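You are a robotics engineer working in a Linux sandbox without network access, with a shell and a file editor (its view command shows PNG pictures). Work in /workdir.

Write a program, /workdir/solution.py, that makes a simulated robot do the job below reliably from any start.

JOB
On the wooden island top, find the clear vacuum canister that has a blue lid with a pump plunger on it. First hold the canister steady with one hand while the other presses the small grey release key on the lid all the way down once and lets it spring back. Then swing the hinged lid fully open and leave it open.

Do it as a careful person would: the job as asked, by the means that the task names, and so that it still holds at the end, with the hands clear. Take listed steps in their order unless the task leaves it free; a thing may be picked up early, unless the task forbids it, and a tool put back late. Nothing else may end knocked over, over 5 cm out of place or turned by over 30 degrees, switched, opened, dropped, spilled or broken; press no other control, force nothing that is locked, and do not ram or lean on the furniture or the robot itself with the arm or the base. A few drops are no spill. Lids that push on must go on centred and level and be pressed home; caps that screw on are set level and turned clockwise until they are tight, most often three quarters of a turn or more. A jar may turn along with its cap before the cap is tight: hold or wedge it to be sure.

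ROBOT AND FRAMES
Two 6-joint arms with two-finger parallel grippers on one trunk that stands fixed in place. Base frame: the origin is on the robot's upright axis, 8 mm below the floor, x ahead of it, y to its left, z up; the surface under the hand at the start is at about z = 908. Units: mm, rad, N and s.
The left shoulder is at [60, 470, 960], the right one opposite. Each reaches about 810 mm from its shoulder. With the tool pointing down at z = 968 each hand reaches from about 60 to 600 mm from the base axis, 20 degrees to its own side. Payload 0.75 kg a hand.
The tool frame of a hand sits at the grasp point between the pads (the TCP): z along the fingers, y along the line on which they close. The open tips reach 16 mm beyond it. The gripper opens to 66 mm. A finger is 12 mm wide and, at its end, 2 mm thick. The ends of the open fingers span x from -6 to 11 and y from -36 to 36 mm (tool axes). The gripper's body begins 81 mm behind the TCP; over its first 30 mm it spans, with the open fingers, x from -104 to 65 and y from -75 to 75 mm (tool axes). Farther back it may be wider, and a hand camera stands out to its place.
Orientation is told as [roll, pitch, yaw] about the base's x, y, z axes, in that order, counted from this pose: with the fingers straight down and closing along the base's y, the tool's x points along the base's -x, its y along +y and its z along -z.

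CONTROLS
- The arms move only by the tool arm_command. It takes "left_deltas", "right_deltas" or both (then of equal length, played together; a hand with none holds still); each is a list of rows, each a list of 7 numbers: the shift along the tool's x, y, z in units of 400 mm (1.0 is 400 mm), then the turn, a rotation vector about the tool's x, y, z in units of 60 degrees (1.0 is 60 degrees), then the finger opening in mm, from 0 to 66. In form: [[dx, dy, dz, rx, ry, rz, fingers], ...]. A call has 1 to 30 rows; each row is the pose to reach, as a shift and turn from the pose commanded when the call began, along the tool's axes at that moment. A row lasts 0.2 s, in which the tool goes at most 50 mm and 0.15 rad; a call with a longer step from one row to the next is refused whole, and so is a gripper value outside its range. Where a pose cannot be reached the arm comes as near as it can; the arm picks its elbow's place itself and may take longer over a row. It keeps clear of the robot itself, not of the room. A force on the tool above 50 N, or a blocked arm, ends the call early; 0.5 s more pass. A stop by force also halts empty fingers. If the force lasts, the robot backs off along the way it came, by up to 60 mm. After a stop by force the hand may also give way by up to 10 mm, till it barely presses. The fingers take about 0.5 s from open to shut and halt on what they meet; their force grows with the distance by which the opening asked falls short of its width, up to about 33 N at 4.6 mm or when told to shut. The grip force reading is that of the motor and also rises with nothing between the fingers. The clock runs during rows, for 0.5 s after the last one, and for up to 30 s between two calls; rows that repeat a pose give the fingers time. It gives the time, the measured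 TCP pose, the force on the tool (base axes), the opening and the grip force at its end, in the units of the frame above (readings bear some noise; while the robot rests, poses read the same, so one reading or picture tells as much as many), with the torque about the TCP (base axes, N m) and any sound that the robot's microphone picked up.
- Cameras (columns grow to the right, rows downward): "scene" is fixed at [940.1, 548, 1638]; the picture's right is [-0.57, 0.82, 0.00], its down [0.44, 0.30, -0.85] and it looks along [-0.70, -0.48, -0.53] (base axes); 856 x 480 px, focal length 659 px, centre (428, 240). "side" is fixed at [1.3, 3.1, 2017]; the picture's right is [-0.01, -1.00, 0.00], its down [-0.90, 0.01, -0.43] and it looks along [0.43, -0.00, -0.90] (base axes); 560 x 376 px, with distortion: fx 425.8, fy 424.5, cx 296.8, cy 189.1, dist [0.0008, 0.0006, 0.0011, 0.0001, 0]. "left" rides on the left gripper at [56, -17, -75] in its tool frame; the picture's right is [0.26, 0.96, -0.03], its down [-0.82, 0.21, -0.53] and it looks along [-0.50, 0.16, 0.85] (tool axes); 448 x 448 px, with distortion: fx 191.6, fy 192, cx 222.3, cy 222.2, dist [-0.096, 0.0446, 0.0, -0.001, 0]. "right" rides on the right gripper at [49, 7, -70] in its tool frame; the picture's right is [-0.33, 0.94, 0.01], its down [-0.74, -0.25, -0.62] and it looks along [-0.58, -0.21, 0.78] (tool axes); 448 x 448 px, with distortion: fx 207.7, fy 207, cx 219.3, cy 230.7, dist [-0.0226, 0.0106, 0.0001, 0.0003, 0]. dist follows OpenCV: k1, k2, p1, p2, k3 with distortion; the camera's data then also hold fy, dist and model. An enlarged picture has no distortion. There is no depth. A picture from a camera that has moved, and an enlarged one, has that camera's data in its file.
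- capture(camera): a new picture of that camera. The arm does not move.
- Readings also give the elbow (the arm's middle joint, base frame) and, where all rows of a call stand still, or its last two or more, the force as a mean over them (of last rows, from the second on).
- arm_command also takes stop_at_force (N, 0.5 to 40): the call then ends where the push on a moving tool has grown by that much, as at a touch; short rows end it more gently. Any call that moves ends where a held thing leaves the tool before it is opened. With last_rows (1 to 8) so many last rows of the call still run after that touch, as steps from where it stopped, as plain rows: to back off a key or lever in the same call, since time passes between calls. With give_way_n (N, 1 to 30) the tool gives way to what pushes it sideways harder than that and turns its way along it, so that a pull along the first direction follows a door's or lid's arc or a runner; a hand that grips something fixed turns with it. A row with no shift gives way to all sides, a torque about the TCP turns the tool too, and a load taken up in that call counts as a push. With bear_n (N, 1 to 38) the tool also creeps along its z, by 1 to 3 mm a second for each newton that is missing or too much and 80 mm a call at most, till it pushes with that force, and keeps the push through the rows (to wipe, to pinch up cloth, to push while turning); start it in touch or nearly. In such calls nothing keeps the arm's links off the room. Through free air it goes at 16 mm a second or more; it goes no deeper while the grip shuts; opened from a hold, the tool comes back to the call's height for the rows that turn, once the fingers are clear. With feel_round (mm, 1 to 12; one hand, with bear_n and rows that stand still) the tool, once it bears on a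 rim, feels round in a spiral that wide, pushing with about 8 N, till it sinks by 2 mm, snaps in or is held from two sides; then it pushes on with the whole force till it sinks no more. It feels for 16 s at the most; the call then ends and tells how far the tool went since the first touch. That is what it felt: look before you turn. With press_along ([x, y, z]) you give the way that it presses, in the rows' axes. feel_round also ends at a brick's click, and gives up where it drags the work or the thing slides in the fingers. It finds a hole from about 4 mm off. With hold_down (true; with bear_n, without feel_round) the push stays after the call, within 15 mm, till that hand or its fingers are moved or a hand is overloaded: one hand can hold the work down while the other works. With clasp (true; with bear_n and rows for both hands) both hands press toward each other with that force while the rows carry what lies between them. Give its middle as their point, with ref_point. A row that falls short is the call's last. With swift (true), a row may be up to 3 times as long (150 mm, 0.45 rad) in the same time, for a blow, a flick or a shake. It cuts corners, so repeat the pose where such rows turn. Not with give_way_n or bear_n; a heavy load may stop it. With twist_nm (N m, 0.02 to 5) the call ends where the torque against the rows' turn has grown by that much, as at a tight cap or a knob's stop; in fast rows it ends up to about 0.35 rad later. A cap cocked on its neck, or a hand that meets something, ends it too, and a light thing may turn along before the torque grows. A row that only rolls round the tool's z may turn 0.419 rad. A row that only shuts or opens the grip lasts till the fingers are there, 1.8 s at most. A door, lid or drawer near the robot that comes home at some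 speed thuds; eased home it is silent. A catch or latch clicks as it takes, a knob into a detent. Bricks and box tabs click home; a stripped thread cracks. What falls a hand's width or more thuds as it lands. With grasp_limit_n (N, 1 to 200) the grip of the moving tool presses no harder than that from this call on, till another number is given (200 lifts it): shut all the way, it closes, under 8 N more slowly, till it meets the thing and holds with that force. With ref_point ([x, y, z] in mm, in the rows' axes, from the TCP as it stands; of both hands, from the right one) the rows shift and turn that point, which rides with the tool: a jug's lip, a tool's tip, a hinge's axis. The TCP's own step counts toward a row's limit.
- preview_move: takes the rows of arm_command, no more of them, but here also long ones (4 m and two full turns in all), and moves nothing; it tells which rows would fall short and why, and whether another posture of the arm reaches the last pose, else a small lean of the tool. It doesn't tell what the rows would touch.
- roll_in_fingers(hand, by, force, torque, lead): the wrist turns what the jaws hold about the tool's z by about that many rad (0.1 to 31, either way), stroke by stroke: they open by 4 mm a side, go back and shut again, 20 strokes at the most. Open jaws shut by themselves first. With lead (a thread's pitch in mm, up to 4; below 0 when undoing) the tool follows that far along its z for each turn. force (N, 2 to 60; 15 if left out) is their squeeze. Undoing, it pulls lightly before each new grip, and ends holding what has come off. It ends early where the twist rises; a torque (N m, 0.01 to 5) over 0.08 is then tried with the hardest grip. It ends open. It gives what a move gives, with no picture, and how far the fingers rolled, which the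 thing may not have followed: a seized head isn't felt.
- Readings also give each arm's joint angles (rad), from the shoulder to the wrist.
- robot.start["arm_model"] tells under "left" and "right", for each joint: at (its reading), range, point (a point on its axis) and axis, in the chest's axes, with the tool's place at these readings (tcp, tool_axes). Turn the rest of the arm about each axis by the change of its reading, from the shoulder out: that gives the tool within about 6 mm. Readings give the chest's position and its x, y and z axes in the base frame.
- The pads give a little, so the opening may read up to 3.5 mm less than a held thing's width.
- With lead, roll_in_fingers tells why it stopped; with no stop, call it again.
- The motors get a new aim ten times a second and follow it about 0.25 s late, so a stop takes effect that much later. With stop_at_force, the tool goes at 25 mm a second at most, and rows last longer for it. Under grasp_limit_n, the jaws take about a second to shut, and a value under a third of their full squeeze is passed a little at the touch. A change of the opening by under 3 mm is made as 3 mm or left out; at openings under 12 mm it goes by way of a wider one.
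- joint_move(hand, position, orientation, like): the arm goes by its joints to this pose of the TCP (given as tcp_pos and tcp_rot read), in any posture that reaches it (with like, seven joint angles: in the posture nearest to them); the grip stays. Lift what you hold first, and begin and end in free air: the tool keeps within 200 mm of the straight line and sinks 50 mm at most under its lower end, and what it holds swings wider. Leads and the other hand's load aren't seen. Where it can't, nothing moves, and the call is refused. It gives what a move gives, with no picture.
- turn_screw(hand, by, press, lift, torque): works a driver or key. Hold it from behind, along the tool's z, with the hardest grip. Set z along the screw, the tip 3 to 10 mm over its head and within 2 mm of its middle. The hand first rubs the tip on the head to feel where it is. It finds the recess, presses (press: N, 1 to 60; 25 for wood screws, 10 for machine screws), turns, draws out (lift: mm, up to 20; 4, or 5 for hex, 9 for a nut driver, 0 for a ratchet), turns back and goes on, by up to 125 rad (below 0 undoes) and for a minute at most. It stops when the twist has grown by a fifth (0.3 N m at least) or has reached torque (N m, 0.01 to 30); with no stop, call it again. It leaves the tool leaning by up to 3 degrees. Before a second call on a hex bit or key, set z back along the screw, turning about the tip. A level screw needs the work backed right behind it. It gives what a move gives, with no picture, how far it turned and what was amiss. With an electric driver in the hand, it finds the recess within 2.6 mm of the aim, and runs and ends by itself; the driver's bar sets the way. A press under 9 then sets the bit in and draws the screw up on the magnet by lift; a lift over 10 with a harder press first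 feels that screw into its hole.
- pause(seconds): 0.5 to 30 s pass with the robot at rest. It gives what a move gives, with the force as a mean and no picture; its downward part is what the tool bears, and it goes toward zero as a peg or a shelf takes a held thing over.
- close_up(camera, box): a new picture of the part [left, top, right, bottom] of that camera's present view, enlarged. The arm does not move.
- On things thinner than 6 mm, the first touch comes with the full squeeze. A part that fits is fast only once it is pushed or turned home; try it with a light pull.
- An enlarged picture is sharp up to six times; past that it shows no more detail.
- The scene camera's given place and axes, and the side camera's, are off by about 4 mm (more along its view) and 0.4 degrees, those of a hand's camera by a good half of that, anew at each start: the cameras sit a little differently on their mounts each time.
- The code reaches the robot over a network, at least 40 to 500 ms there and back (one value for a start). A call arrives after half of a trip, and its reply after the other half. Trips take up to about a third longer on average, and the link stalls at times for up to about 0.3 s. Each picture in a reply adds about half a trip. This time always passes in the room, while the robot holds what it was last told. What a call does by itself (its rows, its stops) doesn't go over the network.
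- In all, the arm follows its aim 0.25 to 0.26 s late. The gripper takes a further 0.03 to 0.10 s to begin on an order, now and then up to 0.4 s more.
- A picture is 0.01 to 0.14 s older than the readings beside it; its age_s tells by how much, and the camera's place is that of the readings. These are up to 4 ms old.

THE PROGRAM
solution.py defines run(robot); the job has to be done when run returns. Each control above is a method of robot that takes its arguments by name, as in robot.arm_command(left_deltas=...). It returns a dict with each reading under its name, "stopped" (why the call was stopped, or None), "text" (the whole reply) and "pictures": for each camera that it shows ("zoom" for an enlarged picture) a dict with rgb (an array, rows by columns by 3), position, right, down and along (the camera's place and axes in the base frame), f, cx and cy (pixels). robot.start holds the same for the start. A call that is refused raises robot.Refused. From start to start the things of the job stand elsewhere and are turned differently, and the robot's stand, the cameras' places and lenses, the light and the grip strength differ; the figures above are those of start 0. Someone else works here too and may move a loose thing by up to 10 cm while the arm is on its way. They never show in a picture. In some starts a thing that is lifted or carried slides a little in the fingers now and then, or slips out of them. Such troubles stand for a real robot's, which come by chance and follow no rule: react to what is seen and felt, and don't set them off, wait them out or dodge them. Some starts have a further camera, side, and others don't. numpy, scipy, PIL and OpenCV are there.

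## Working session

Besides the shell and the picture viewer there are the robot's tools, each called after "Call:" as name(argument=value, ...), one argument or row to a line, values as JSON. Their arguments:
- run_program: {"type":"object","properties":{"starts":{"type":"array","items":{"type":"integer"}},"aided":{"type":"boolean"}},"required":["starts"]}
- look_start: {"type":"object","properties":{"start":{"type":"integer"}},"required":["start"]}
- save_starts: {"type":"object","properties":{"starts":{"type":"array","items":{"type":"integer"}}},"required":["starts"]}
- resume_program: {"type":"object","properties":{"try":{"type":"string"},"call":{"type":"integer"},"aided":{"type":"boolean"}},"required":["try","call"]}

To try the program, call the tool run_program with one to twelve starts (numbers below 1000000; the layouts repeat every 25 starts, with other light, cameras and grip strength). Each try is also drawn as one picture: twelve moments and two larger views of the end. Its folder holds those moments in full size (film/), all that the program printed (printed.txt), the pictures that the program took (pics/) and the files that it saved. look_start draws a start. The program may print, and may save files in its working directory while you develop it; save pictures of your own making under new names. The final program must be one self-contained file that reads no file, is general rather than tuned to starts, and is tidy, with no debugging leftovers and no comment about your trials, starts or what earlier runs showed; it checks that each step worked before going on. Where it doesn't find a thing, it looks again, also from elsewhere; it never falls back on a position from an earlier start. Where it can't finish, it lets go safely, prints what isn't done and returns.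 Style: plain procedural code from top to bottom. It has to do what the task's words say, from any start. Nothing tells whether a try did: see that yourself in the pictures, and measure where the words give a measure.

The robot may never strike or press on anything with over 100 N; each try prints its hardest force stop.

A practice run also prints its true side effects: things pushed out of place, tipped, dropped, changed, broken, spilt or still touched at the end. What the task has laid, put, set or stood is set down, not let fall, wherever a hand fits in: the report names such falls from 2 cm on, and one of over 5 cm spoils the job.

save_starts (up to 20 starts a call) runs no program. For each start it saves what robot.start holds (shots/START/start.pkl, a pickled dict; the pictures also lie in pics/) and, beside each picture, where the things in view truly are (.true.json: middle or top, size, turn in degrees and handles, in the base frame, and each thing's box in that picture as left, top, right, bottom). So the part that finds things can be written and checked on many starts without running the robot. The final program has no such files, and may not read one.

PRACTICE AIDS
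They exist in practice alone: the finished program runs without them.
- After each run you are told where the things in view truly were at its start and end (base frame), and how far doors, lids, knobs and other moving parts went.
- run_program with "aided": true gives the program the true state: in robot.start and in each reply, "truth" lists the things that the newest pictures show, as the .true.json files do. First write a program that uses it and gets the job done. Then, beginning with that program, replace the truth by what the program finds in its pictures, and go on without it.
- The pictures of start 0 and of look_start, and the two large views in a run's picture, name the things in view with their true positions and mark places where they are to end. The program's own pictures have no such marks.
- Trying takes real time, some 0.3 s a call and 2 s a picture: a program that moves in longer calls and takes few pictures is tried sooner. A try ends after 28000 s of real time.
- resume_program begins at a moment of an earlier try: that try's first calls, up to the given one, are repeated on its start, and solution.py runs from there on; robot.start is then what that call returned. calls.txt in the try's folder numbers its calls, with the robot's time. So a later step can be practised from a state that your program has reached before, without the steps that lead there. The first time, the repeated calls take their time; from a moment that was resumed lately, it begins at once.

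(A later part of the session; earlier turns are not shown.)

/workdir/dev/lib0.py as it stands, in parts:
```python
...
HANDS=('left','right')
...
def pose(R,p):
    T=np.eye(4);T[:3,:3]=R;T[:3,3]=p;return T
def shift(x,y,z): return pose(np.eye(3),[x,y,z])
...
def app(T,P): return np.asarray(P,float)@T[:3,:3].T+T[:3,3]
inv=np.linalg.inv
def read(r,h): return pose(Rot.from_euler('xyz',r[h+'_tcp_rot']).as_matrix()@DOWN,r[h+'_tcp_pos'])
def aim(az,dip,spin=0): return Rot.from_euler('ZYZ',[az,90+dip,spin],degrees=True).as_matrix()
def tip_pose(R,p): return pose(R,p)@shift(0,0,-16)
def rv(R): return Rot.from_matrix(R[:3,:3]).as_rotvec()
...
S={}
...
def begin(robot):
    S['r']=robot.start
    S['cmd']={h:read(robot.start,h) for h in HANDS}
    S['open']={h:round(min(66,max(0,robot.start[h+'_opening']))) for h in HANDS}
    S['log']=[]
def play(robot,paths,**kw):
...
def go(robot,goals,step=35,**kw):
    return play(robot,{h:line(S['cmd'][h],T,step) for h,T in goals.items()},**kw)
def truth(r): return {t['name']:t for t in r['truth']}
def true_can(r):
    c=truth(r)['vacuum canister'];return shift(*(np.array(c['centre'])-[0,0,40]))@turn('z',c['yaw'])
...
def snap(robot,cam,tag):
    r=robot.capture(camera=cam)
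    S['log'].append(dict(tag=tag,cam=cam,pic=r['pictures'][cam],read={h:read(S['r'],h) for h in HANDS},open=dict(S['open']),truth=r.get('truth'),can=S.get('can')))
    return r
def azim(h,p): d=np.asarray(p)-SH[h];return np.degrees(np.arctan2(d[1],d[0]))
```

View /workdir/pics/h.png

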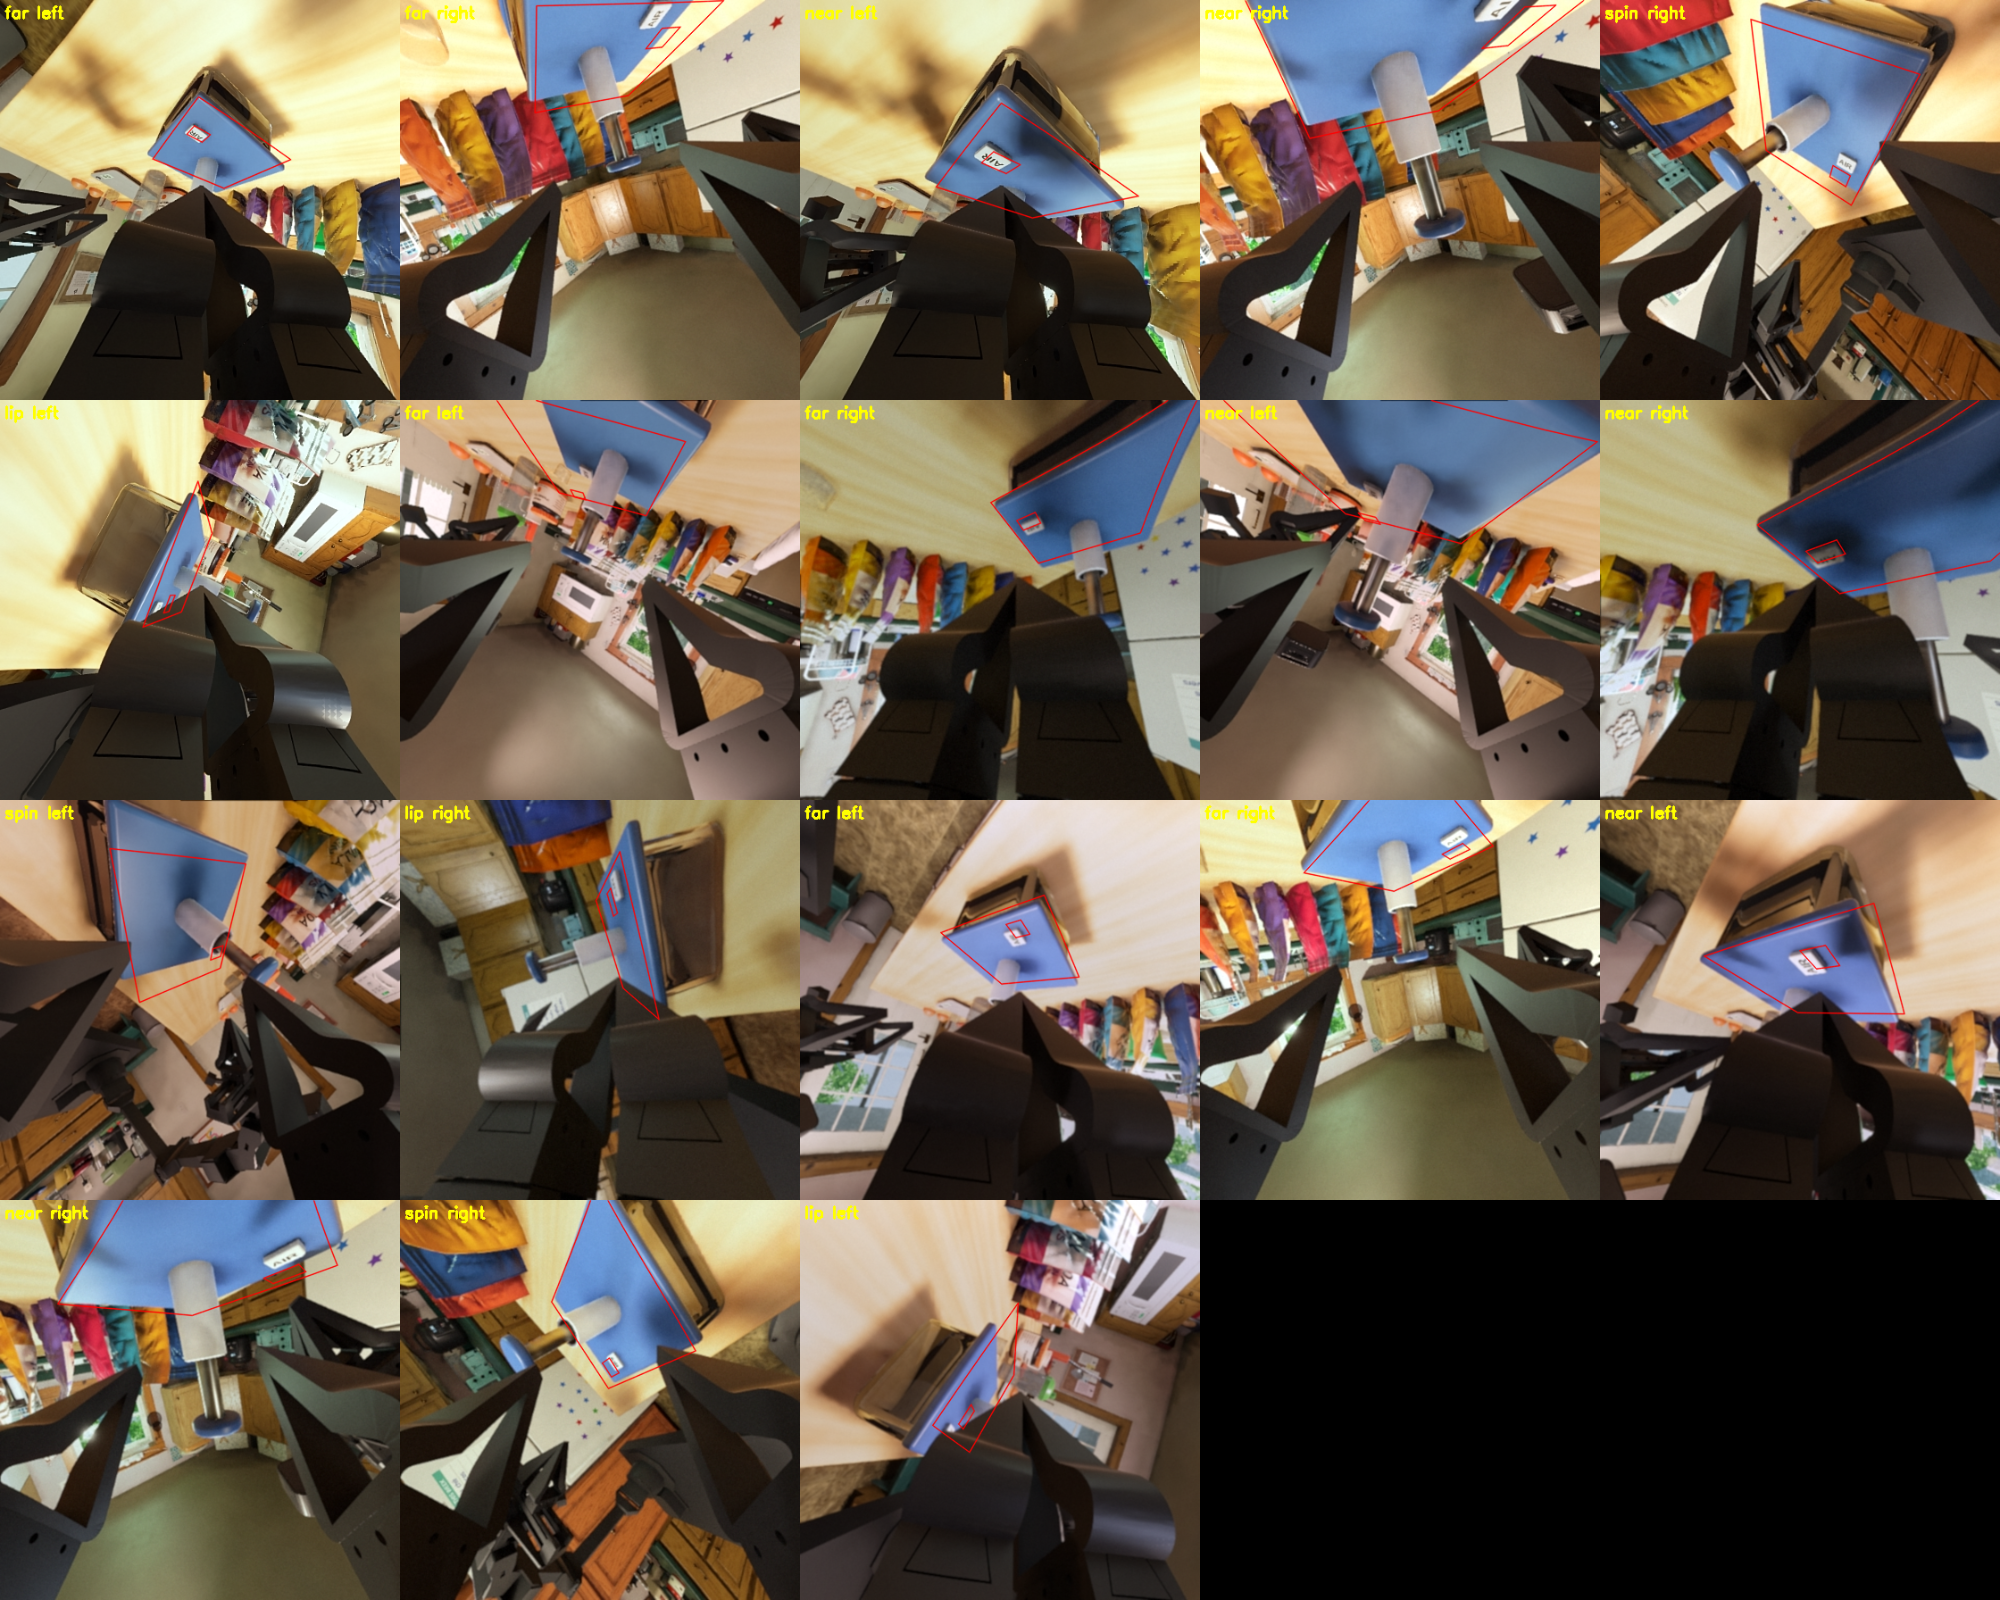

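```bash
cd /workdir; cat > dev/vis.py <<'E'

# ---------------------------------------------------------------- the canister's shape
def corners(xs, ys, zs):
    return np.array([[x, y, z] for x in xs for y in ys for z in zs], float)


def drum(radius, zs):
    return np.array([[radius * np.cos(a), radius * np.sin(a), z] for a in np.arange(24) * np.pi / 12 for z in zs])


def rounded(points, radius):
    ball = corners(*[np.linspace(-1, 1, 5)] * 3)
    ball = ball[np.abs(ball).max(1) == 1]
    ball *= radius / np.linalg.norm(ball, axis=1, keepdims=True)
    return (points[:, None] + ball).reshape(-1, 3)


OTHER, BLUE, HIDDEN = 0, 1, 2
PARTS = {
    'lid': (rounded(corners((-71, 71), (-75, 61), (84, 88)), 4), BLUE),
    'key': (corners((39, 61), (-49, -31), (93, 97.3)), OTHER),
    'barrel': (drum(15.7, (92, 152)), OTHER),
    'rod': (drum(8, (152, 200)), HIDDEN),
    'knob': (np.vstack([drum(19, (202.5, 207.5)), drum(17, (200, 210))]), BLUE),
}


def flatten(picture):
    """The picture as an ideal pinhole view, with two maps of how blue it is."""
    view = dict(picture)
    rgb = picture['rgb']
    view['seen'] = np.ones(rgb.shape[:2], np.uint8)
    if picture.get('dist') is not None:
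        f, cx, cy = picture['f'], picture['cx'], picture['cy']
        lens = np.array([[f, 0, cx], [0, picture.get('fy', f), cy], [0, 0, 1]])
        ideal = np.array([[f, 0, cx], [0, f, cy], [0, 0, 1]])
        maps = cv2.initUndistortRectifyMap(lens, np.array(picture['dist'], float), None, ideal, rgb.shape[1::-1], cv2.CV_32F)
        rgb = cv2.remap(rgb, *maps, cv2.INTER_LINEAR, borderMode=cv2.BORDER_REPLICATE)
        view['seen'] = cv2.remap(view['seen'], *maps, cv2.INTER_NEAREST)
    view['rgb'] = rgb
    red, green, blue = cv2.split(cv2.GaussianBlur(rgb.astype(np.float32), (0, 0), 0.8))
    view['tint'] = blue - 0.7 * red - 0.3 * green
    view['blue'] = np.clip((view['tint'] / (blue + 25) - 0.09) / 0.1, 0, 1)
    return view


def project(view, points):
    rays = np.atleast_2d(points) - view['position']
    depth = np.maximum(rays @ view['along'], 3)
    return np.c_[view['cx'] + view['f'] * (rays @ view['right']) / depth,
                 view['cy'] + view['f'] * (rays @ view['down']) / depth]


def sample(image, pixels, how=cv2.INTER_LINEAR, outside=0):
    grid = np.float32(pixels).reshape(len(pixels), -1, 2)
    return cv2.remap(image, grid, None, how, borderValue=outside).reshape(pixels.shape[:-1])


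def outline(eye, cloud, spacing=2.5):
    """Evenly spaced points round the silhouette of a convex cloud."""
    rays = cloud - eye
    axes = np.linalg.svd(rays.mean(0)[None])[2]
    flat = rays @ axes[1:].T / np.maximum(np.abs(rays @ axes[0]), 1)[:, None]
    ring = cloud[cv2.convexHull(np.float32(flat * 1000), returnPoints=False)[:, 0]]
    ring = np.vstack([ring, ring[0]])
    along = np.r_[0, np.cumsum(np.linalg.norm(np.diff(ring, axis=0), axis=1))]
    stops = np.arange(0, along[-1], spacing)
    return np.column_stack([np.interp(stops, along, column) for column in ring.T])


def paint(labels, pixels, label):
    cv2.fillPoly(labels, [np.int32(np.clip(pixels, -8000, 8000) * 8)], label, shift=3)


def expect(view, lid):
    """How the lid would look at this pose: a label image and its visible blue borders."""
    eye = app(inv(lid), view['position'])
    names = sorted(PARTS, key=lambda n: -np.linalg.norm(PARTS[n][0].mean(0) - eye))
    names.remove('lid')
    names.insert(0 if eye[2] > 92 else len(names), 'lid')
    labels = np.zeros(view['seen'].shape, np.uint8)
    points, normals, owners = [], [], []
    for name in names:
        ring = outline(eye, PARTS[name][0], 3 if name == 'lid' else 2)
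        pixels = project(view, app(lid, ring))
        paint(labels, pixels, PARTS[name][1])
        tangent = np.roll(pixels, -1, 0) - np.roll(pixels, 1, 0)
        points.append(ring)
        normals.append(tangent[:, ::-1] * [1, -1] / (np.linalg.norm(tangent, axis=1, keepdims=True) + 1e-9))
        owners += [name] * len(ring)
    labels[view['seen'] == 0] = HIDDEN
    points, normals = np.vstack(points), np.vstack(normals)
    pixels = project(view, app(lid, points))
    before, after = (sample(labels, pixels + d * normals, cv2.INTER_NEAREST, HIDDEN).astype(int) for d in (-2, 2))
    border = before + after == BLUE
    normals *= (before - after)[:, None]
    return labels, points[border], normals[border], np.array(owners)[border]


def border_offsets(view, pixels, normals, reach):
    """How far along each normal the blue really ends, and whether it does so clearly."""
    half = max(2, reach // 3)
    steps = np.arange(-reach - half, reach + half + 1)
    lines = pixels[:, None] + steps[None, :, None] * normals[:, None]
    image, least = (view['blue'], 0.3) if reach > 6 else (view['tint'], 9)
    kernel = np.r_[np.ones(half), 0, -np.ones(half)][None] / half
    drop = cv2.filter2D(sample(image, lines), -1, kernel)
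    drop *= cv2.erode(sample(view['seen'], lines, cv2.INTER_NEAREST), np.ones((1, 2 * half + 1)))
    drop = drop[:, half:-half]
    best = np.argmax(drop[:, 1:-1] * (1 - 0.4 * (steps[half + 1:-half - 1] / reach) ** 2), 1) + 1
    low, top, high = (drop[np.arange(len(best)), best + d] for d in (-1, 0, 1))
    fraction = np.clip((high - low) / np.maximum(2 * (2 * top - low - high), 1e-6), -1, 1)
    return best - reach + fraction, (top > least) & (low > 0) & (high > 0)


def nudge(centre, x):
    return centre @ pose(Rot.from_rotvec(x[3:], degrees=True).as_matrix(), x[:3]) @ inv(centre)


def fit_lid(view, guess, centre, spread, start=np.zeros(6), reaches=(40, 30, 20, 14, 9, 6, 4, 4)):
    """Shift and turn the guess about a centre till its blue borders lie on the picture's. Gives the pose and a score."""
    x = np.array(start, float)
    for reach in reaches:
        _, points, normals, _ = expect(view, nudge(centre, x) @ guess)
        if len(points) < 30:
            return guess, 0
        pixels = project(view, app(nudge(centre, x) @ guess, points))
        offsets, clear = border_offsets(view, pixels, normals, reach)
        slopes = np.column_stack([((project(view, app(nudge(centre, x + d) @ guess, points)) - pixels) * normals).sum(1) / 0.01
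                                  for d in np.eye(6) * 0.01])
        firmness = (0.8 * reach / np.array(spread, float)) ** 2
        step = np.zeros(6)
        for width in np.geomspace(reach, reach / 6, 8):
            weighted = slopes.T * clear / (1 + ((offsets - slopes @ step) / width) ** 2) ** 2
            step = np.linalg.solve(weighted @ slopes + np.diag(firmness), weighted @ offsets - firmness * x)
        x += step
    lid = nudge(centre, x) @ guess
    labels, points, normals, owners = expect(view, lid)
    if len(points) < 30:
        return guess, 0
    offsets, clear = border_offsets(view, project(view, app(lid, points)), normals, 6)
    slack = np.clip(view['f'] / np.linalg.norm(app(lid, points) - view['position'], axis=1), 1.3, 3)
    return lid, np.mean(clear & (np.abs(offsets) < slack)) * min(1, view['blue'][labels == BLUE].mean() / 0.7)


def hide_fingers(view, tool, opening):
    """Mark the part of a hand's own picture that its fingers cover."""
    for side in (-1, 1):
        inner = opening / 2
        for cloud in (np.vstack([corners((-7, 8), (inner - 2, inner + 5), (18,)), corners((-25, 30), (inner - 2, inner + 27), (-40,))]),
                      corners((-25, 32), (inner - 2, inner + 30), (-38, -62))):
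            paint(view['seen'], project(view, outline(view['position'], app(tool, cloud * [1, side, 1]))), 0)
E
cat > dev/draw.py <<'E'
def draw(view,lid,text='',size=400):
    im=view['rgb'].copy();im[view['seen']==0]=im[view['seen']==0]//2+np.uint8([60,60,0])
    lab,pts,nor,own=expect(view,lid)
    if len(pts):
        px=project(view,app(lid,pts));off,cl=border_offsets(view,px,nor,6)
        for p,o,c in zip(px,off,cl): cv2.circle(im,tuple(np.int32(p*8)),8,(0,255,0) if c and abs(o)<1.5 else (255,0,0),-1,cv2.LINE_AA,3)
    h,w=im.shape[:2]
    if w>h: im=im[:,(w-h)//2:(w+h)//2]
    im=cv2.resize(im,(size,size),interpolation=cv2.INTER_AREA)
    cv2.putText(im,text,(5,size-8),0,.5,(255,255,255),1,cv2.LINE_AA)
    return im
def sheet(ims,n,path):
    ims=list(ims)
    while len(ims)%n: ims.append(ims[0]*0)
    cv2.imwrite(path,np.vstack([np.hstack(ims[i:i+n]) for i in range(0,len(ims),n)])[:,:,::-1])
E
cat > dev/t1.py <<'E'
import sys,time
for f in('lib0','vis','draw'): exec(open(f'dev/{f}.py').read())
ims=[]
for d in sys.argv[1:]:
    for e in pickle.load(open(d+'/log.pkl','rb')):
        h=e['cam']
        if h not in HANDS: continue
        t=time.time()
        v=flatten(e['pic']);T=e['read'][h];hide_fingers(v,T,e['open'][h])
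        L,s=fit_lid(v,e['can'],T,[8,8,8,4,4,4])
        Tt=e['can']@inv(L)@T
        print(d[-3:],e['tag'],h,round(s,2),'true-read',np.round(Tt[:3,3]-T[:3,3],1),'rot(tool)',np.round(np.degrees(rv(inv(T)@Tt)),1),round(time.time()-t,2))
        ims.append(draw(v,L,f"{e['tag']} {h} {s:.2f}",360))
sheet(ims,5,'pics/h.png')
E
python3 dev/t1.py runs/004_start{0,5,8}
```

```text
rt0 far left 0.95 true-read [ 7.9  4.  -2.6] rot(tool) [ 1.3  1.1 -6.7] 0.03
rt0 far right 0.92 true-read [-2.3 -5.6 10.4] rot(tool) [-0.5 -2.2  1.8] 0.03
rt0 near left 0.81 true-read [8.8 5.3 0.3] rot(tool) [ 1.1  2.  -7.5] 0.02
rt0 near right 0.8 true-read [-1.4 -5.  10. ] rot(tool) [-0.8 -2.3  1.7] 0.02
rt0 spin right 0.93 true-read [-3.9 -1.2 11.4] rot(tool) [ 1.8 -1.6  0.9] 0.02
rt0 lip left 0.91 true-read [6.8 5.8 0.2] rot(tool) [-1.1  2.3 -7.2] 0.02
rt5 far left 0.94 true-read [ 2.2  3.7 11.5] rot(tool) [  0.4  -2.9 -10.5] 0.02
rt5 far right 0.95 true-read [-0.4  2.4 -8.2] rot(tool) [ 2.3  1.  -0.3] 0.02
rt5 near left 0.76 true-read [ 3.8  6.  11.5] rot(tool) [  0.7  -3.1 -10.7] 0.02
rt5 near right 0.49 true-read [-1.3 -0.8 -7. ] rot(tool) [ 0.9  1.2 -0.6] 0.02
rt5 spin left 0.93 true-read [-4.2 -4.7  7.3] rot(tool) [-2.3 -2.9 -9.6] 0.03
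rt5 lip right 0.86 true-read [-3.   9.  -0.2] rot(tool) [ 1.  -1.9 -1.9] 0.02
rt8 far left 0.95 true-read [ 1.4  5.5 -2. ] rot(tool) [ 1.8  3.  -0.5] 0.02
rt8 far right 0.89 true-read [ 2.7 -4.   4.9] rot(tool) [-1.  -0.7  3.1] 0.02
rt8 near left 0.73 true-read [ 5.1  7.7 -3.8] rot(tool) [ 1.7  2.7 -0.7] 0.02
rt8 near right 0.81 true-read [ 0.6 -3.3  6.4] rot(tool) [0.2 0.1 3.5] 0.02
rt8 spin right 0.9 true-read [-0.5 -1.1  4.5] rot(tool) [ 0.2 -1.8  2.4] 0.02
rt8 lip left 0.98 true-read [8.7 5.4 6. ] rot(tool) [-3.5  6.9  0. ] 0.02
```

View /workdir/pics/h.png

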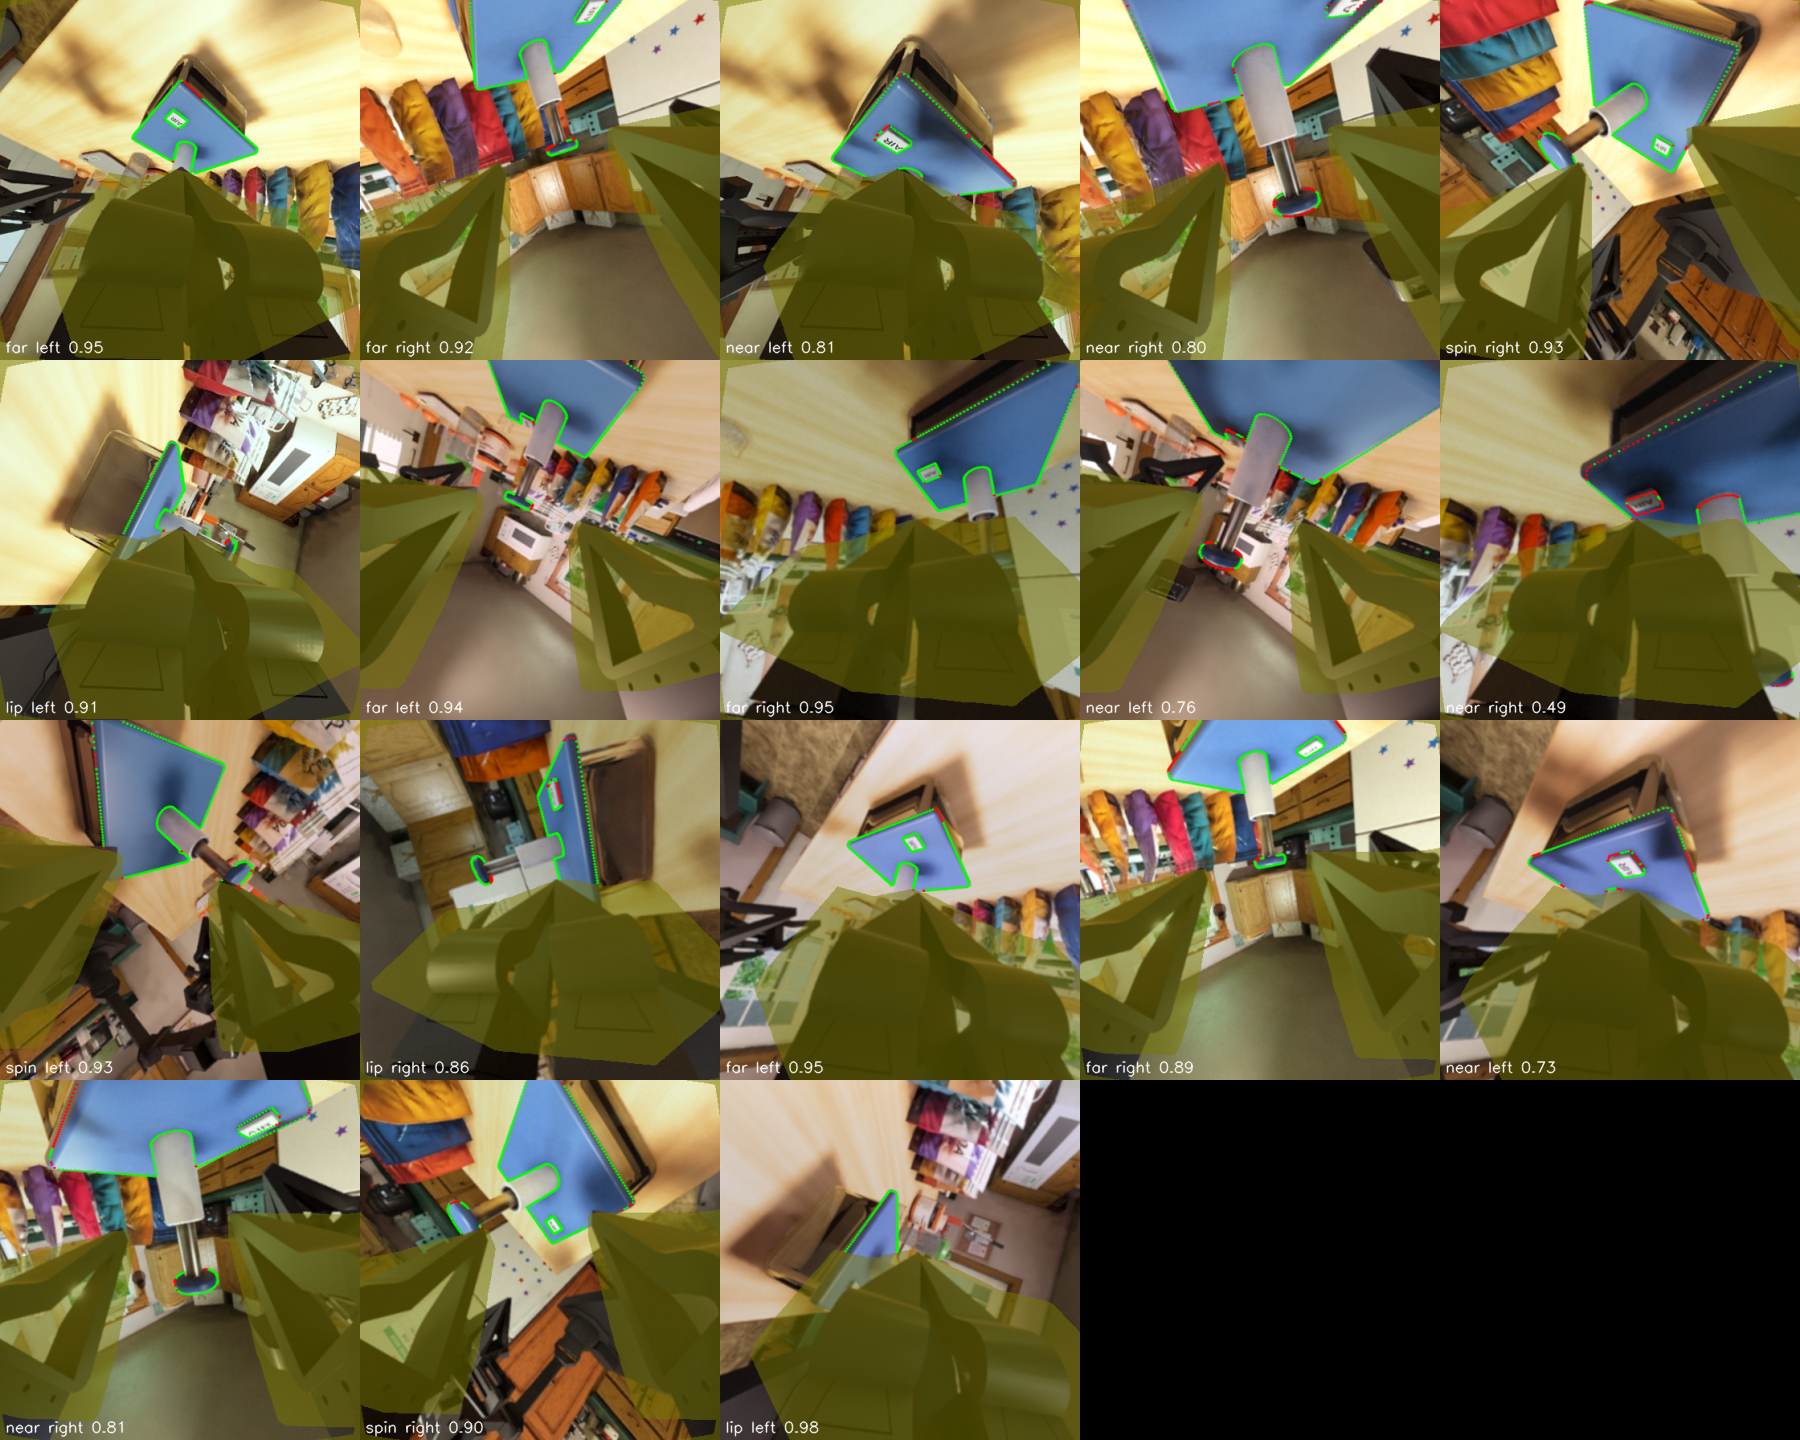

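```bash
cd /workdir; cat >> dev/lib0.py <<'E'
def sight(robot,h,tag,lid=None):
    r=snap(robot,h,tag);T=read(S['r'],h);E=S.setdefault('E',{}).get(h,np.eye(4))
    lid=S['can'] if lid is None else lid
    v=flatten(r['pictures'][h]);hide_fingers(v,T,S['r'][h+'_opening'])
    L,s=fit_lid(v,T@inv(T@E)@lid,T,[8,8,8,4,4,4])
    if s>0.45: S['E'][h]=inv(T)@lid@inv(L)@T
    print('sight',tag,h,round(s,2),'tip',np.round(tipc(h),1))
    return r
def tipc(h): return app(inv(S['can'])@read(S['r'],h)@S['E'][h],[0,0,16])
def servo(robot,h,target,n=4,tol=2):
    for i in range(n):
        T=read(S['r'],h)@S['E'][h]
        d=target[:3,3]-T[:3,3]
        if np.linalg.norm(d)<tol: break
        C=S['cmd'][h]
        go(robot,{h:pose(target[:3,:3]@S['E'][h][:3,:3].T,C[:3,3]+d)},step=15)
        print(' servo',h,np.round(d,1),'->',np.round(target[:3,3]-(read(S['r'],h)@S['E'][h])[:3,3],1))
def state(robot,h,tag,cam='side'):
    t=truth(robot.capture(camera=cam)) if cam else truth(S['r'])
    c=t.get('vacuum canister',{});r=S['r']
    print(tag,'tip',np.round(tipc(h),1),'err',np.round(read(r,h)[:3,3]-S['cmd'][h][:3,3],1),'F',r.get(h+'_mean force',r[h+'_ft_force']),'key',t.get('vacuum release key',{}).get('now'),'lid',t.get('vacuum canister lid',{}).get('now'),c.get('centre'),c.get('yaw'),c.get('tilt'),*[r[k] for k in r if 'sound' in k or 'heard' in k])
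E
cat > dev/e2.py <<'E'
def run(robot):
    begin(robot)
    C=S['can']=true_can(robot.start)
    pr='left' if -C[1,1]>0 else 'right'
    key=app(C,[50,-40,97.5]);lip=app(C,[0,-79,72])
    S['open'][pr]=0
    Rp=aim(azim(pr,key),60)
    go(robot,{pr:tip_pose(Rp,key+[0,0,40])@shift(0,0,-70)})
    sight(robot,pr,'far')
    servo(robot,pr,tip_pose(Rp,key+[0,0,25]),2)
    sight(robot,pr,'near')
    servo(robot,pr,tip_pose(Rp,key+[0,0,12]),3)
    sight(robot,pr,'near2')
    for i in range(9):
        T=shift(0,0,-4)@S['cmd'][pr]
        play(robot,{pr:[T]*3});state(robot,pr,f'dn{i}',None)
    sight(robot,pr,'pressed')
    for i in range(5):
        T=shift(0,0,16)@S['cmd'][pr]
        play(robot,{pr:[T]*3});state(robot,pr,f'up{i}',None)
    Rl=aim(azim(pr,lip),30)
    go(robot,{pr:tip_pose(aim(azim(pr,lip),40),lip+[0,0,70])@shift(0,0,-60)})
    sight(robot,pr,'lip')
    servo(robot,pr,tip_pose(Rl,app(C,[0,-100,62])),2)
    sight(robot,pr,'lip2')
    servo(robot,pr,tip_pose(Rl,app(C,[0,-69,58])),3)
    state(robot,pr,'under')
    for a in [-7,-3,0,5,10,20,30,45,60,75,90,100,105]:
        rad=np.interp(a,[0,10,30,60],[135,132,115,110])
        p=app(C,[0,66.5-rad*np.cos(np.radians(a)),80+rad*np.sin(np.radians(a))])
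        servo(robot,pr,tip_pose(aim(azim(pr,p),np.interp(a,[0,100],[30,10])),p),1)
        state(robot,pr,f'a{a}',None)
    go(robot,{pr:S['cmd'][pr]@shift(0,0,-100)});state(robot,pr,'end')
    pickle.dump(S['log'],open('log.pkl','wb'))
E
cat dev/lib0.py dev/vis.py dev/e2.py > solution.py
```

```text
(no output)
```

Call:
run_program(
  starts=[2],
  aided=true,
)

```text
start 2: the program ran to its end; ended at 49 s after 47 calls; force stops 0; side effects: vacuum box lid is still touched; vacuum box lid was not taken as far as it goes; picture: runs/005_start2/film.png
truly, at the start (base frame, mm): vacuum canister middle [516.0, 55.0, 938.0], turned -121.0 degrees; vacuum release key middle [456.0, 33.0, 993.0], slid to -0.0 (shut 0.0, open 3.0); vacuum canister lid middle [511.0, 58.0, 986.0], turned to -0.0 degrees (shut 0.0, open 100.0); green shaker lid middle [621.0, -321.0, 1090.0], turned -85.0 degrees; green shaker bottle middle [621.0, -321.0, 981.0], turned -85.0 degrees; kitchen scale tare button middle [598.0, -579.0, 917.0], slid to -0.0 (shut 0.0, open 2.0)
truly, at the end (base frame, mm): vacuum canister middle [555.0, 31.0, 938.0], turned -121.0 degrees; vacuum release key middle [578.0, -42.0, 1091.0], slid to -0.0 (shut 0.0, open 3.0); vacuum canister lid middle [603.0, 2.0, 1057.0], turned to 80.2 degrees (shut 0.0, open 100.0); vacuum pump plunger middle [688.0, -50.0, 1068.0], slid to -0.0 (shut 0.0, open 40.0); daily greens pouch middle [776.0, 29.0, 1002.0], turned 177.0 degrees; vanilla protein pouch middle [775.0, 96.0, 1004.0], turned 177.0 degrees; cocoa protein pouch middle [787.0, -48.0, 1004.0], turned -172.0 degrees; peach electrolytes pouch middle [750.0, 158.0, 997.0], turned 177.0 degrees; powder scoop middle [607.0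, -183.0, 906.0], turned -80.0 degrees; coffee protein pouch middle [803.0, -108.0, 998.0], turned 177.0 degrees; berry collagen pouch middle [751.0, 232.0, 1001.0], turned 179.0 degrees; whey protein pouch middle [741.0, 299.0, 1001.0], turned -177.0 degrees; creatine powder pouch middle [840.0, -180.0, 1003.0], turned 177.0 degrees; green shaker lid middle [621.0, -321.0, 1090.0], turned -85.0 degrees; island left drawer middle [454.0, 30.0, 756.0], slid to 0.0 (shut 0.0, open 300.0); green shaker bottle middle [621.0, -321.0, 981.0], turned -85.0 degrees
truly, parts that move: vacuum release key slides from 0 (shut) to 3 (open) mm: -0 at the start, -0 to 2.8 on the way, -0 at the end; vacuum canister lid turns from 0 (shut) to 100 (open) degrees: -0 at the start, -0 to 80.2 on the way, 80.2 at the end; kitchen scale tare button slides from 0 (shut) to 2 (open) mm: -0 at the start, -0 to -0 on the way, -0 at the end; vacuum pump plunger slides from 0 (shut) to 40 (open) mm: -0 at the start, -0 to -0 on the way, -0 at the end; island left drawer slides from 0 (shut) to 300 (open) mm: 0 at the start, 0 to 0 on the way, 0 at the end
 0.7 -0.3]
under tip [ -0.2 -68.   57.7] err [-29.   32.2  79.3] F [-9.6, 11.4, -0.8] key -0.0 lid -0.0 [517.0, 54.0, 938.0] -121.0 0
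 servo left [-0.  -0.2  5.3] -> [-0.7 -1.1  5.8]
a-7 tip [ -1.4 -67.9  56.9] err [-28.2  33.2  73.5] F [-6.2, 8.1, -3.9] key -0.0 lid -0.0 [517.0, 54.0, 938.0] -121.0 0
 servo left [-1.4 -0.7 15.2] -> [-0.7  0.9 13.1]
a-3 tip [  0.1 -67.9  58.7] err [-27.6  32.3  60.5] F [-0.2, 3.1, -9.9] key -0.0 lid -0.0 [517.0, 54.0, 938.0] -121.0 0
 servo left [-0.8  1.  20.2] -> [1.  2.  4.6]
a0 tip [  1.9 -69.1  74.1] err [-28.5  30.3  56. ] F [-2.0, 0.8, -12.9] key -0.0 lid 0.1 [517.0, 53.0, 938.0] -121.0 0
 servo left [ 2.6  1.  16. ] -> [ 0.4  1.4 -2. ]
a5 tip [  1.4 -66.8  92.5] err [-28.9  29.   57.9] F [-2.1, -1.0, -11.3] key -0.0 lid 6.9 [519.0, 52.0, 938.0] -121.0 0
 servo left [ 2.9 -0.   9. ] -> [-1.2  1.3 -0.1]
a10 tip [  0.4 -62.5 101.8] err [-27.8  27.7  57.9] F [-1.6, 1.0, -10.7] key -0.0 lid 10.2 [522.0, 51.0, 938.0] -122.0 0
 servo left [10.5 -5.7 18.7] -> [-0.4 -0.6 -3.9]
a20 tip [ -0.9 -50.1 125. ] err [-27.4  28.3  61.5] F [-5.7, 4.0, -7.9] key -0.0 lid 19.2 [529.0, 48.0, 938.0] -122.0 0
 servo left [13.4 -9.  10.9] -> [  3.   -0.8 -12.5]
a30 tip [  0.8 -36.5 149.1] err [-30.4  29.1  73.7] F [-12.9, 10.7, -2.1] key -0.0 lid 28.8 [533.0, 44.0, 938.0] -122.0 0
 servo left [ 19.9 -11.    8.8] -> [-2.3  1.5  0.2]
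a45 tip [ 1.000e-01 -1.070e+01  1.585e+02] err [-28.2  27.6  73.1] F [-9.8, 7.2, -0.3] key -0.0 lid 32.8 [551.0, 34.0, 938.0] -122.0 0
 servo left [ 18.5 -11.   15.1] -> [0.5 0.8 0.5]
a60 tip [  0.9  11.1 173.8] err [-28.8  26.8  72.2] F [-12.6, 12.0, -2.8] key -0.0 lid 42.0 [554.0, 32.0, 938.0] -122.0 0
 servo left [ 23.  -12.8  10.7] -> [0.4 1.2 1.9]
a75 tip [  1.3  38.  183.4] err [-29.2  25.6  70. ] F [-15.9, 9.6, -2.6] key -0.0 lid 53.6 [554.0, 32.0, 938.0] -122.0 0
 servo left [ 24.6 -13.4   4.9] -> [-0.8  1.1 -0.7]
a90 tip [  0.5  67.5 189.8] err [-28.4  24.4  70.4] F [-16.8, 9.7, -2.0] key -0.0 lid 67.4 [554.0, 32.0, 938.0] -122.0 0
 servo left [15.4 -8.7 -2.9] -> [-0.4  0.9 -1.4]
a100 tip [  0.6  86.2 188.7] err [-28.   23.4  71.6] F [-18.0, 8.2, 0.6] key -0.0 lid 76.1 [555.0, 31.0, 938.0] -122.0 0
 servo left [ 7.6 -3.9 -3.5] -> [ 0.2 -0.   0.2]
a105 tip [1.000e-01 9.460e+01 1.851e+02] err [-28.2  23.4  71.3] F [-18.1, 7.7, 1.4] key -0.0 lid 80.2 [555.0, 31.0, 938.0] -121.0 0
end tip [1.00e-01 9.48e+01 1.85e+02] err [ 46.  -41.8  54.6] F [5.8, -1.3, 3.0] key -0.0 lid 80.2 [555.0, 31.0, 938.0] -121.0 0
```

```bash
cd /workdir; cat runs/005_start2/printed.txt | grep -v "^ servo" | head -36
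```

```text
sight far left 0.85 tip [ 34.5 -72.3 188. ]
sight near left 0.77 tip [ 47.9 -38.8 117.7]
sight near2 left 0.82 tip [ 50.6 -41.2 110.4]
dn0 tip [ 50.7 -40.5 106.5] err [-0.2  1.   0.5] F [3.28, -3.2, 6.92] key -0.0 lid -0.0 [516.0, 55.0, 938.0] -121.0 0
dn1 tip [ 51.1 -39.8 102.8] err [0.2 0.4 0.8] F [3.47, -3.16, 7.26] key -0.0 lid -0.0 [516.0, 55.0, 938.0] -121.0 0
dn2 tip [ 51.1 -39.9  99.5] err [0.1 0.4 1.5] F [3.2, -3.05, 8.32] key 0.9 lid -0.0 [516.0, 55.0, 938.0] -121.0 0
dn3 tip [ 51.6 -38.8  97.5] err [ 0.7 -0.5  3.4] F [4.4, -4.31, 10.4] key 2.8 lid -0.0 [517.0, 54.0, 938.0] -121.0 0 click
dn4 tip [ 52.1 -37.2  97.6] err [ 1.7 -1.7  7.4] F [8.79, -10.3, 16.04] key 2.8 lid -0.0 [518.0, 53.0, 938.0] -121.0 0
dn5 tip [ 52.3 -36.6  97.7] err [ 2.  -2.1 11.4] F [4.92, -5.49, 13.9] key 2.7 lid -0.0 [518.0, 53.0, 938.0] -121.0 0
dn6 tip [ 52.1 -36.1  97.8] err [ 2.5 -2.2 15.4] F [6.48, -7.45, 17.91] key 2.7 lid -0.0 [518.0, 53.0, 938.0] -120.0 0
dn7 tip [ 52.3 -35.6  97.9] err [ 2.8 -2.5 19.4] F [8.07, -9.36, 21.45] key 2.7 lid -0.0 [519.0, 52.0, 938.0] -120.0 0
dn8 tip [ 52.3 -35.2  98.2] err [ 3.  -2.7 23.6] F [7.96, -9.03, 22.95] key 2.6 lid -0.0 [519.0, 52.0, 938.0] -120.0 0
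sight pressed left 0.87 tip [ 52.2 -38.6  96.7]
up0 tip [ 50.9 -42.6  96.3] err [0.6 0.1 7.5] F [-9.55, 11.69, 1.0] key 2.6 lid -0.0 [517.0, 54.0, 938.0] -121.0 0
up1 tip [ 50.  -44.3  99.3] err [-0.1  1.3 -5.3] F [-14.06, 16.51, -6.81] key -0.0 lid -0.0 [517.0, 54.0, 938.0] -121.0 0
up2 tip [ 49.8 -43.7 116.3] err [ 0.5  1.2 -4.3] F [-14.28, 16.88, -7.71] key -0.0 lid -0.0 [517.0, 54.0, 938.0] -121.0 0
up3 tip [ 49.8 -43.6 132.2] err [ 0.5  1.1 -4.4] F [-15.22, 17.27, -8.78] key -0.0 lid -0.0 [517.0, 54.0, 938.0] -121.0 0
up4 tip [ 49.6 -44.1 148.9] err [ 0.2  1.5 -3.7] F [-15.31, 17.99, -9.84] key -0.0 lid -0.0 [517.0, 54.0, 938.0] -121.0 0
sight lip left 0.95 tip [ -12.  -114.7  166.6]
sight lip2 left 0.89 tip [  -4.7 -103.2   93.1]
under tip [ -0.2 -68.   57.7] err [-29.   32.2  79.3] F [-9.6, 11.4, -0.8] key -0.0 lid -0.0 [517.0, 54.0, 938.0] -121.0 0
a-7 tip [ -1.4 -67.9  56.9] err [-28.2  33.2  73.5] F [-6.2, 8.1, -3.9] key -0.0 lid -0.0 [517.0, 54.0, 938.0] -121.0 0
a-3 tip [  0.1 -67.9  58.7] err [-27.6  32.3  60.5] F [-0.2, 3.1, -9.9] key -0.0 lid -0.0 [517.0, 54.0, 938.0] -121.0 0
a0 tip [  1.9 -69.1  74.1] err [-28.5  30.3  56. ] F [-2.0, 0.8, -12.9] key -0.0 lid 0.1 [517.0, 53.0, 938.0] -121.0 0
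a5 tip [  1.4 -66.8  92.5] err [-28.9  29.   57.9] F [-2.1, -1.0, -11.3] key -0.0 lid 6.9 [519.0, 52.0, 938.0] -121.0 0
a10 tip [  0.4 -62.5 101.8] err [-27.8  27.7  57.9] F [-1.6, 1.0, -10.7] key -0.0 lid 10.2 [522.0, 51.0, 938.0] -122.0 0
a20 tip [ -0.9 -50.1 125. ] err [-27.4  28.3  61.5] F [-5.7, 4.0, -7.9] key -0.0 lid 19.2 [529.0, 48.0, 938.0] -122.0 0
a30 tip [  0.8 -36.5 149.1] err [-30.4  29.1  73.7] F [-12.9, 10.7, -2.1] key -0.0 lid 28.8 [533.0, 44.0, 938.0] -122.0 0
a45 tip [ 1.000e-01 -1.070e+01  1.585e+02] err [-28.2  27.6  73.1] F [-9.8, 7.2, -0.3] key -0.0 lid 32.8 [551.0, 34.0, 938.0] -122.0 0
a60 tip [  0.9  11.1 173.8] err [-28.8  26.8  72.2] F [-12.6, 12.0, -2.8] key -0.0 lid 42.0 [554.0, 32.0, 938.0] -122.0 0
a75 tip [  1.3  38.  183.4] err [-29.2  25.6  70. ] F [-15.9, 9.6, -2.6] key -0.0 lid 53.6 [554.0, 32.0, 938.0] -122.0 0
a90 tip [  0.5  67.5 189.8] err [-28.4  24.4  70.4] F [-16.8, 9.7, -2.0] key -0.0 lid 67.4 [554.0, 32.0, 938.0] -122.0 0
a100 tip [  0.6  86.2 188.7] err [-28.   23.4  71.6] F [-18.0, 8.2, 0.6] key -0.0 lid 76.1 [555.0, 31.0, 938.0] -122.0 0
a105 tip [1.000e-01 9.460e+01 1.851e+02] err [-28.2  23.4  71.3] F [-18.1, 7.7, 1.4] key -0.0 lid 80.2 [555.0, 31.0, 938.0] -121.0 0
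end tip [1.00e-01 9.48e+01 1.85e+02] err [ 46.  -41.8  54.6] F [5.8, -1.3, 3.0] key -0.0 lid 80.2 [555.0, 31.0, 938.0] -121.0 0
```

View /workdir/runs/005_start2/film.png

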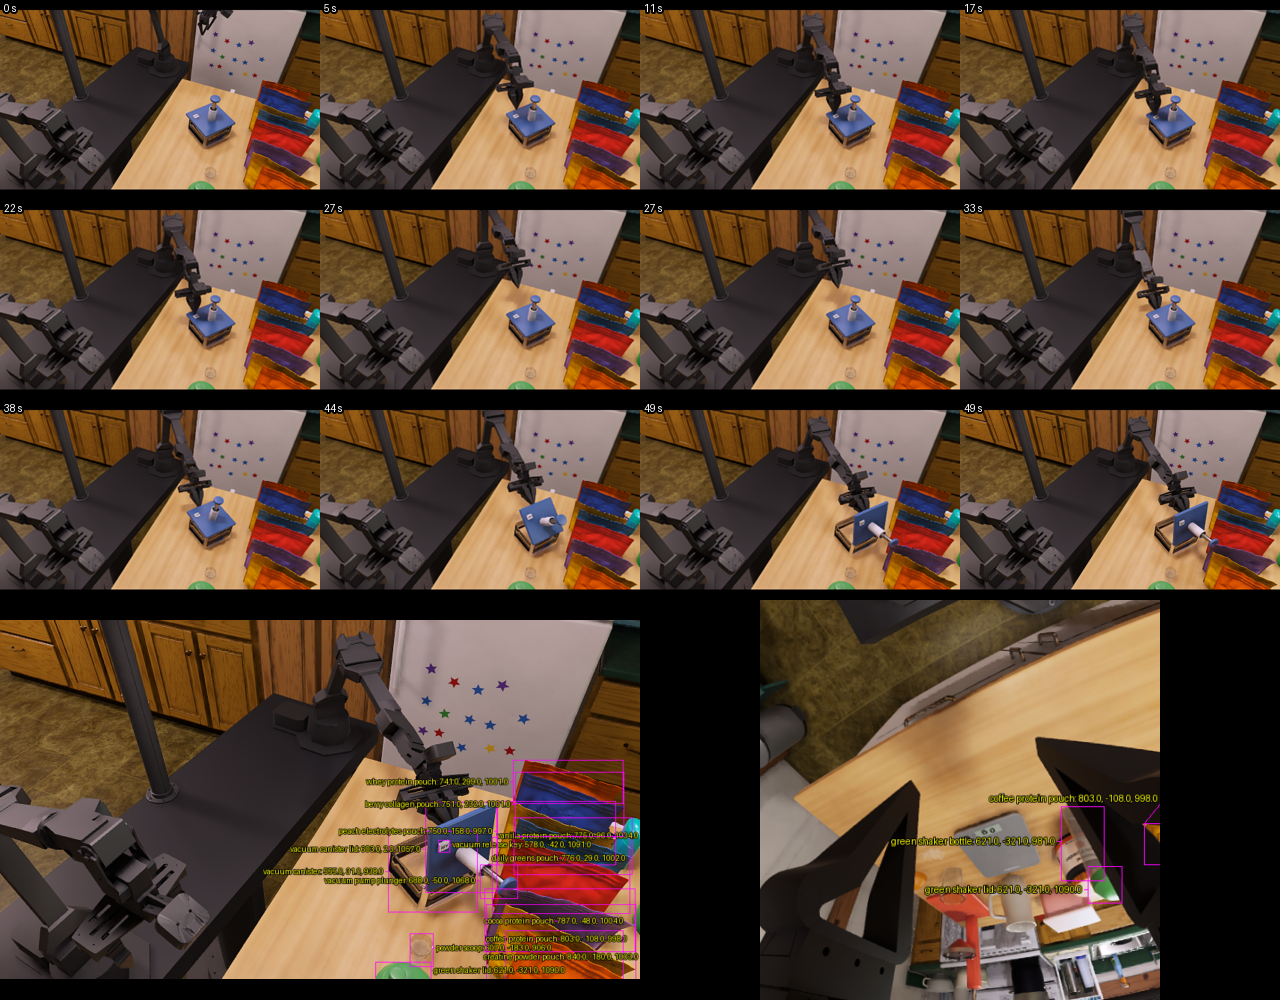

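```bash
cd /workdir; python3 - <<'E'
import pickle,cv2,numpy as np
L=pickle.load(open('runs/005_start2/log.pkl','rb'))
ims=[cv2.resize(e['pic']['rgb'][100:300,120:320],None,fx=3,fy=3,interpolation=cv2.INTER_CUBIC) for e in L if e['tag'] in('near2','pressed')]
cv2.imwrite('pics/h.png',(255*(np.hstack(ims)[:,:,::-1]/255)**.6).astype(np.uint8))
E
```

```text
(no output)
```

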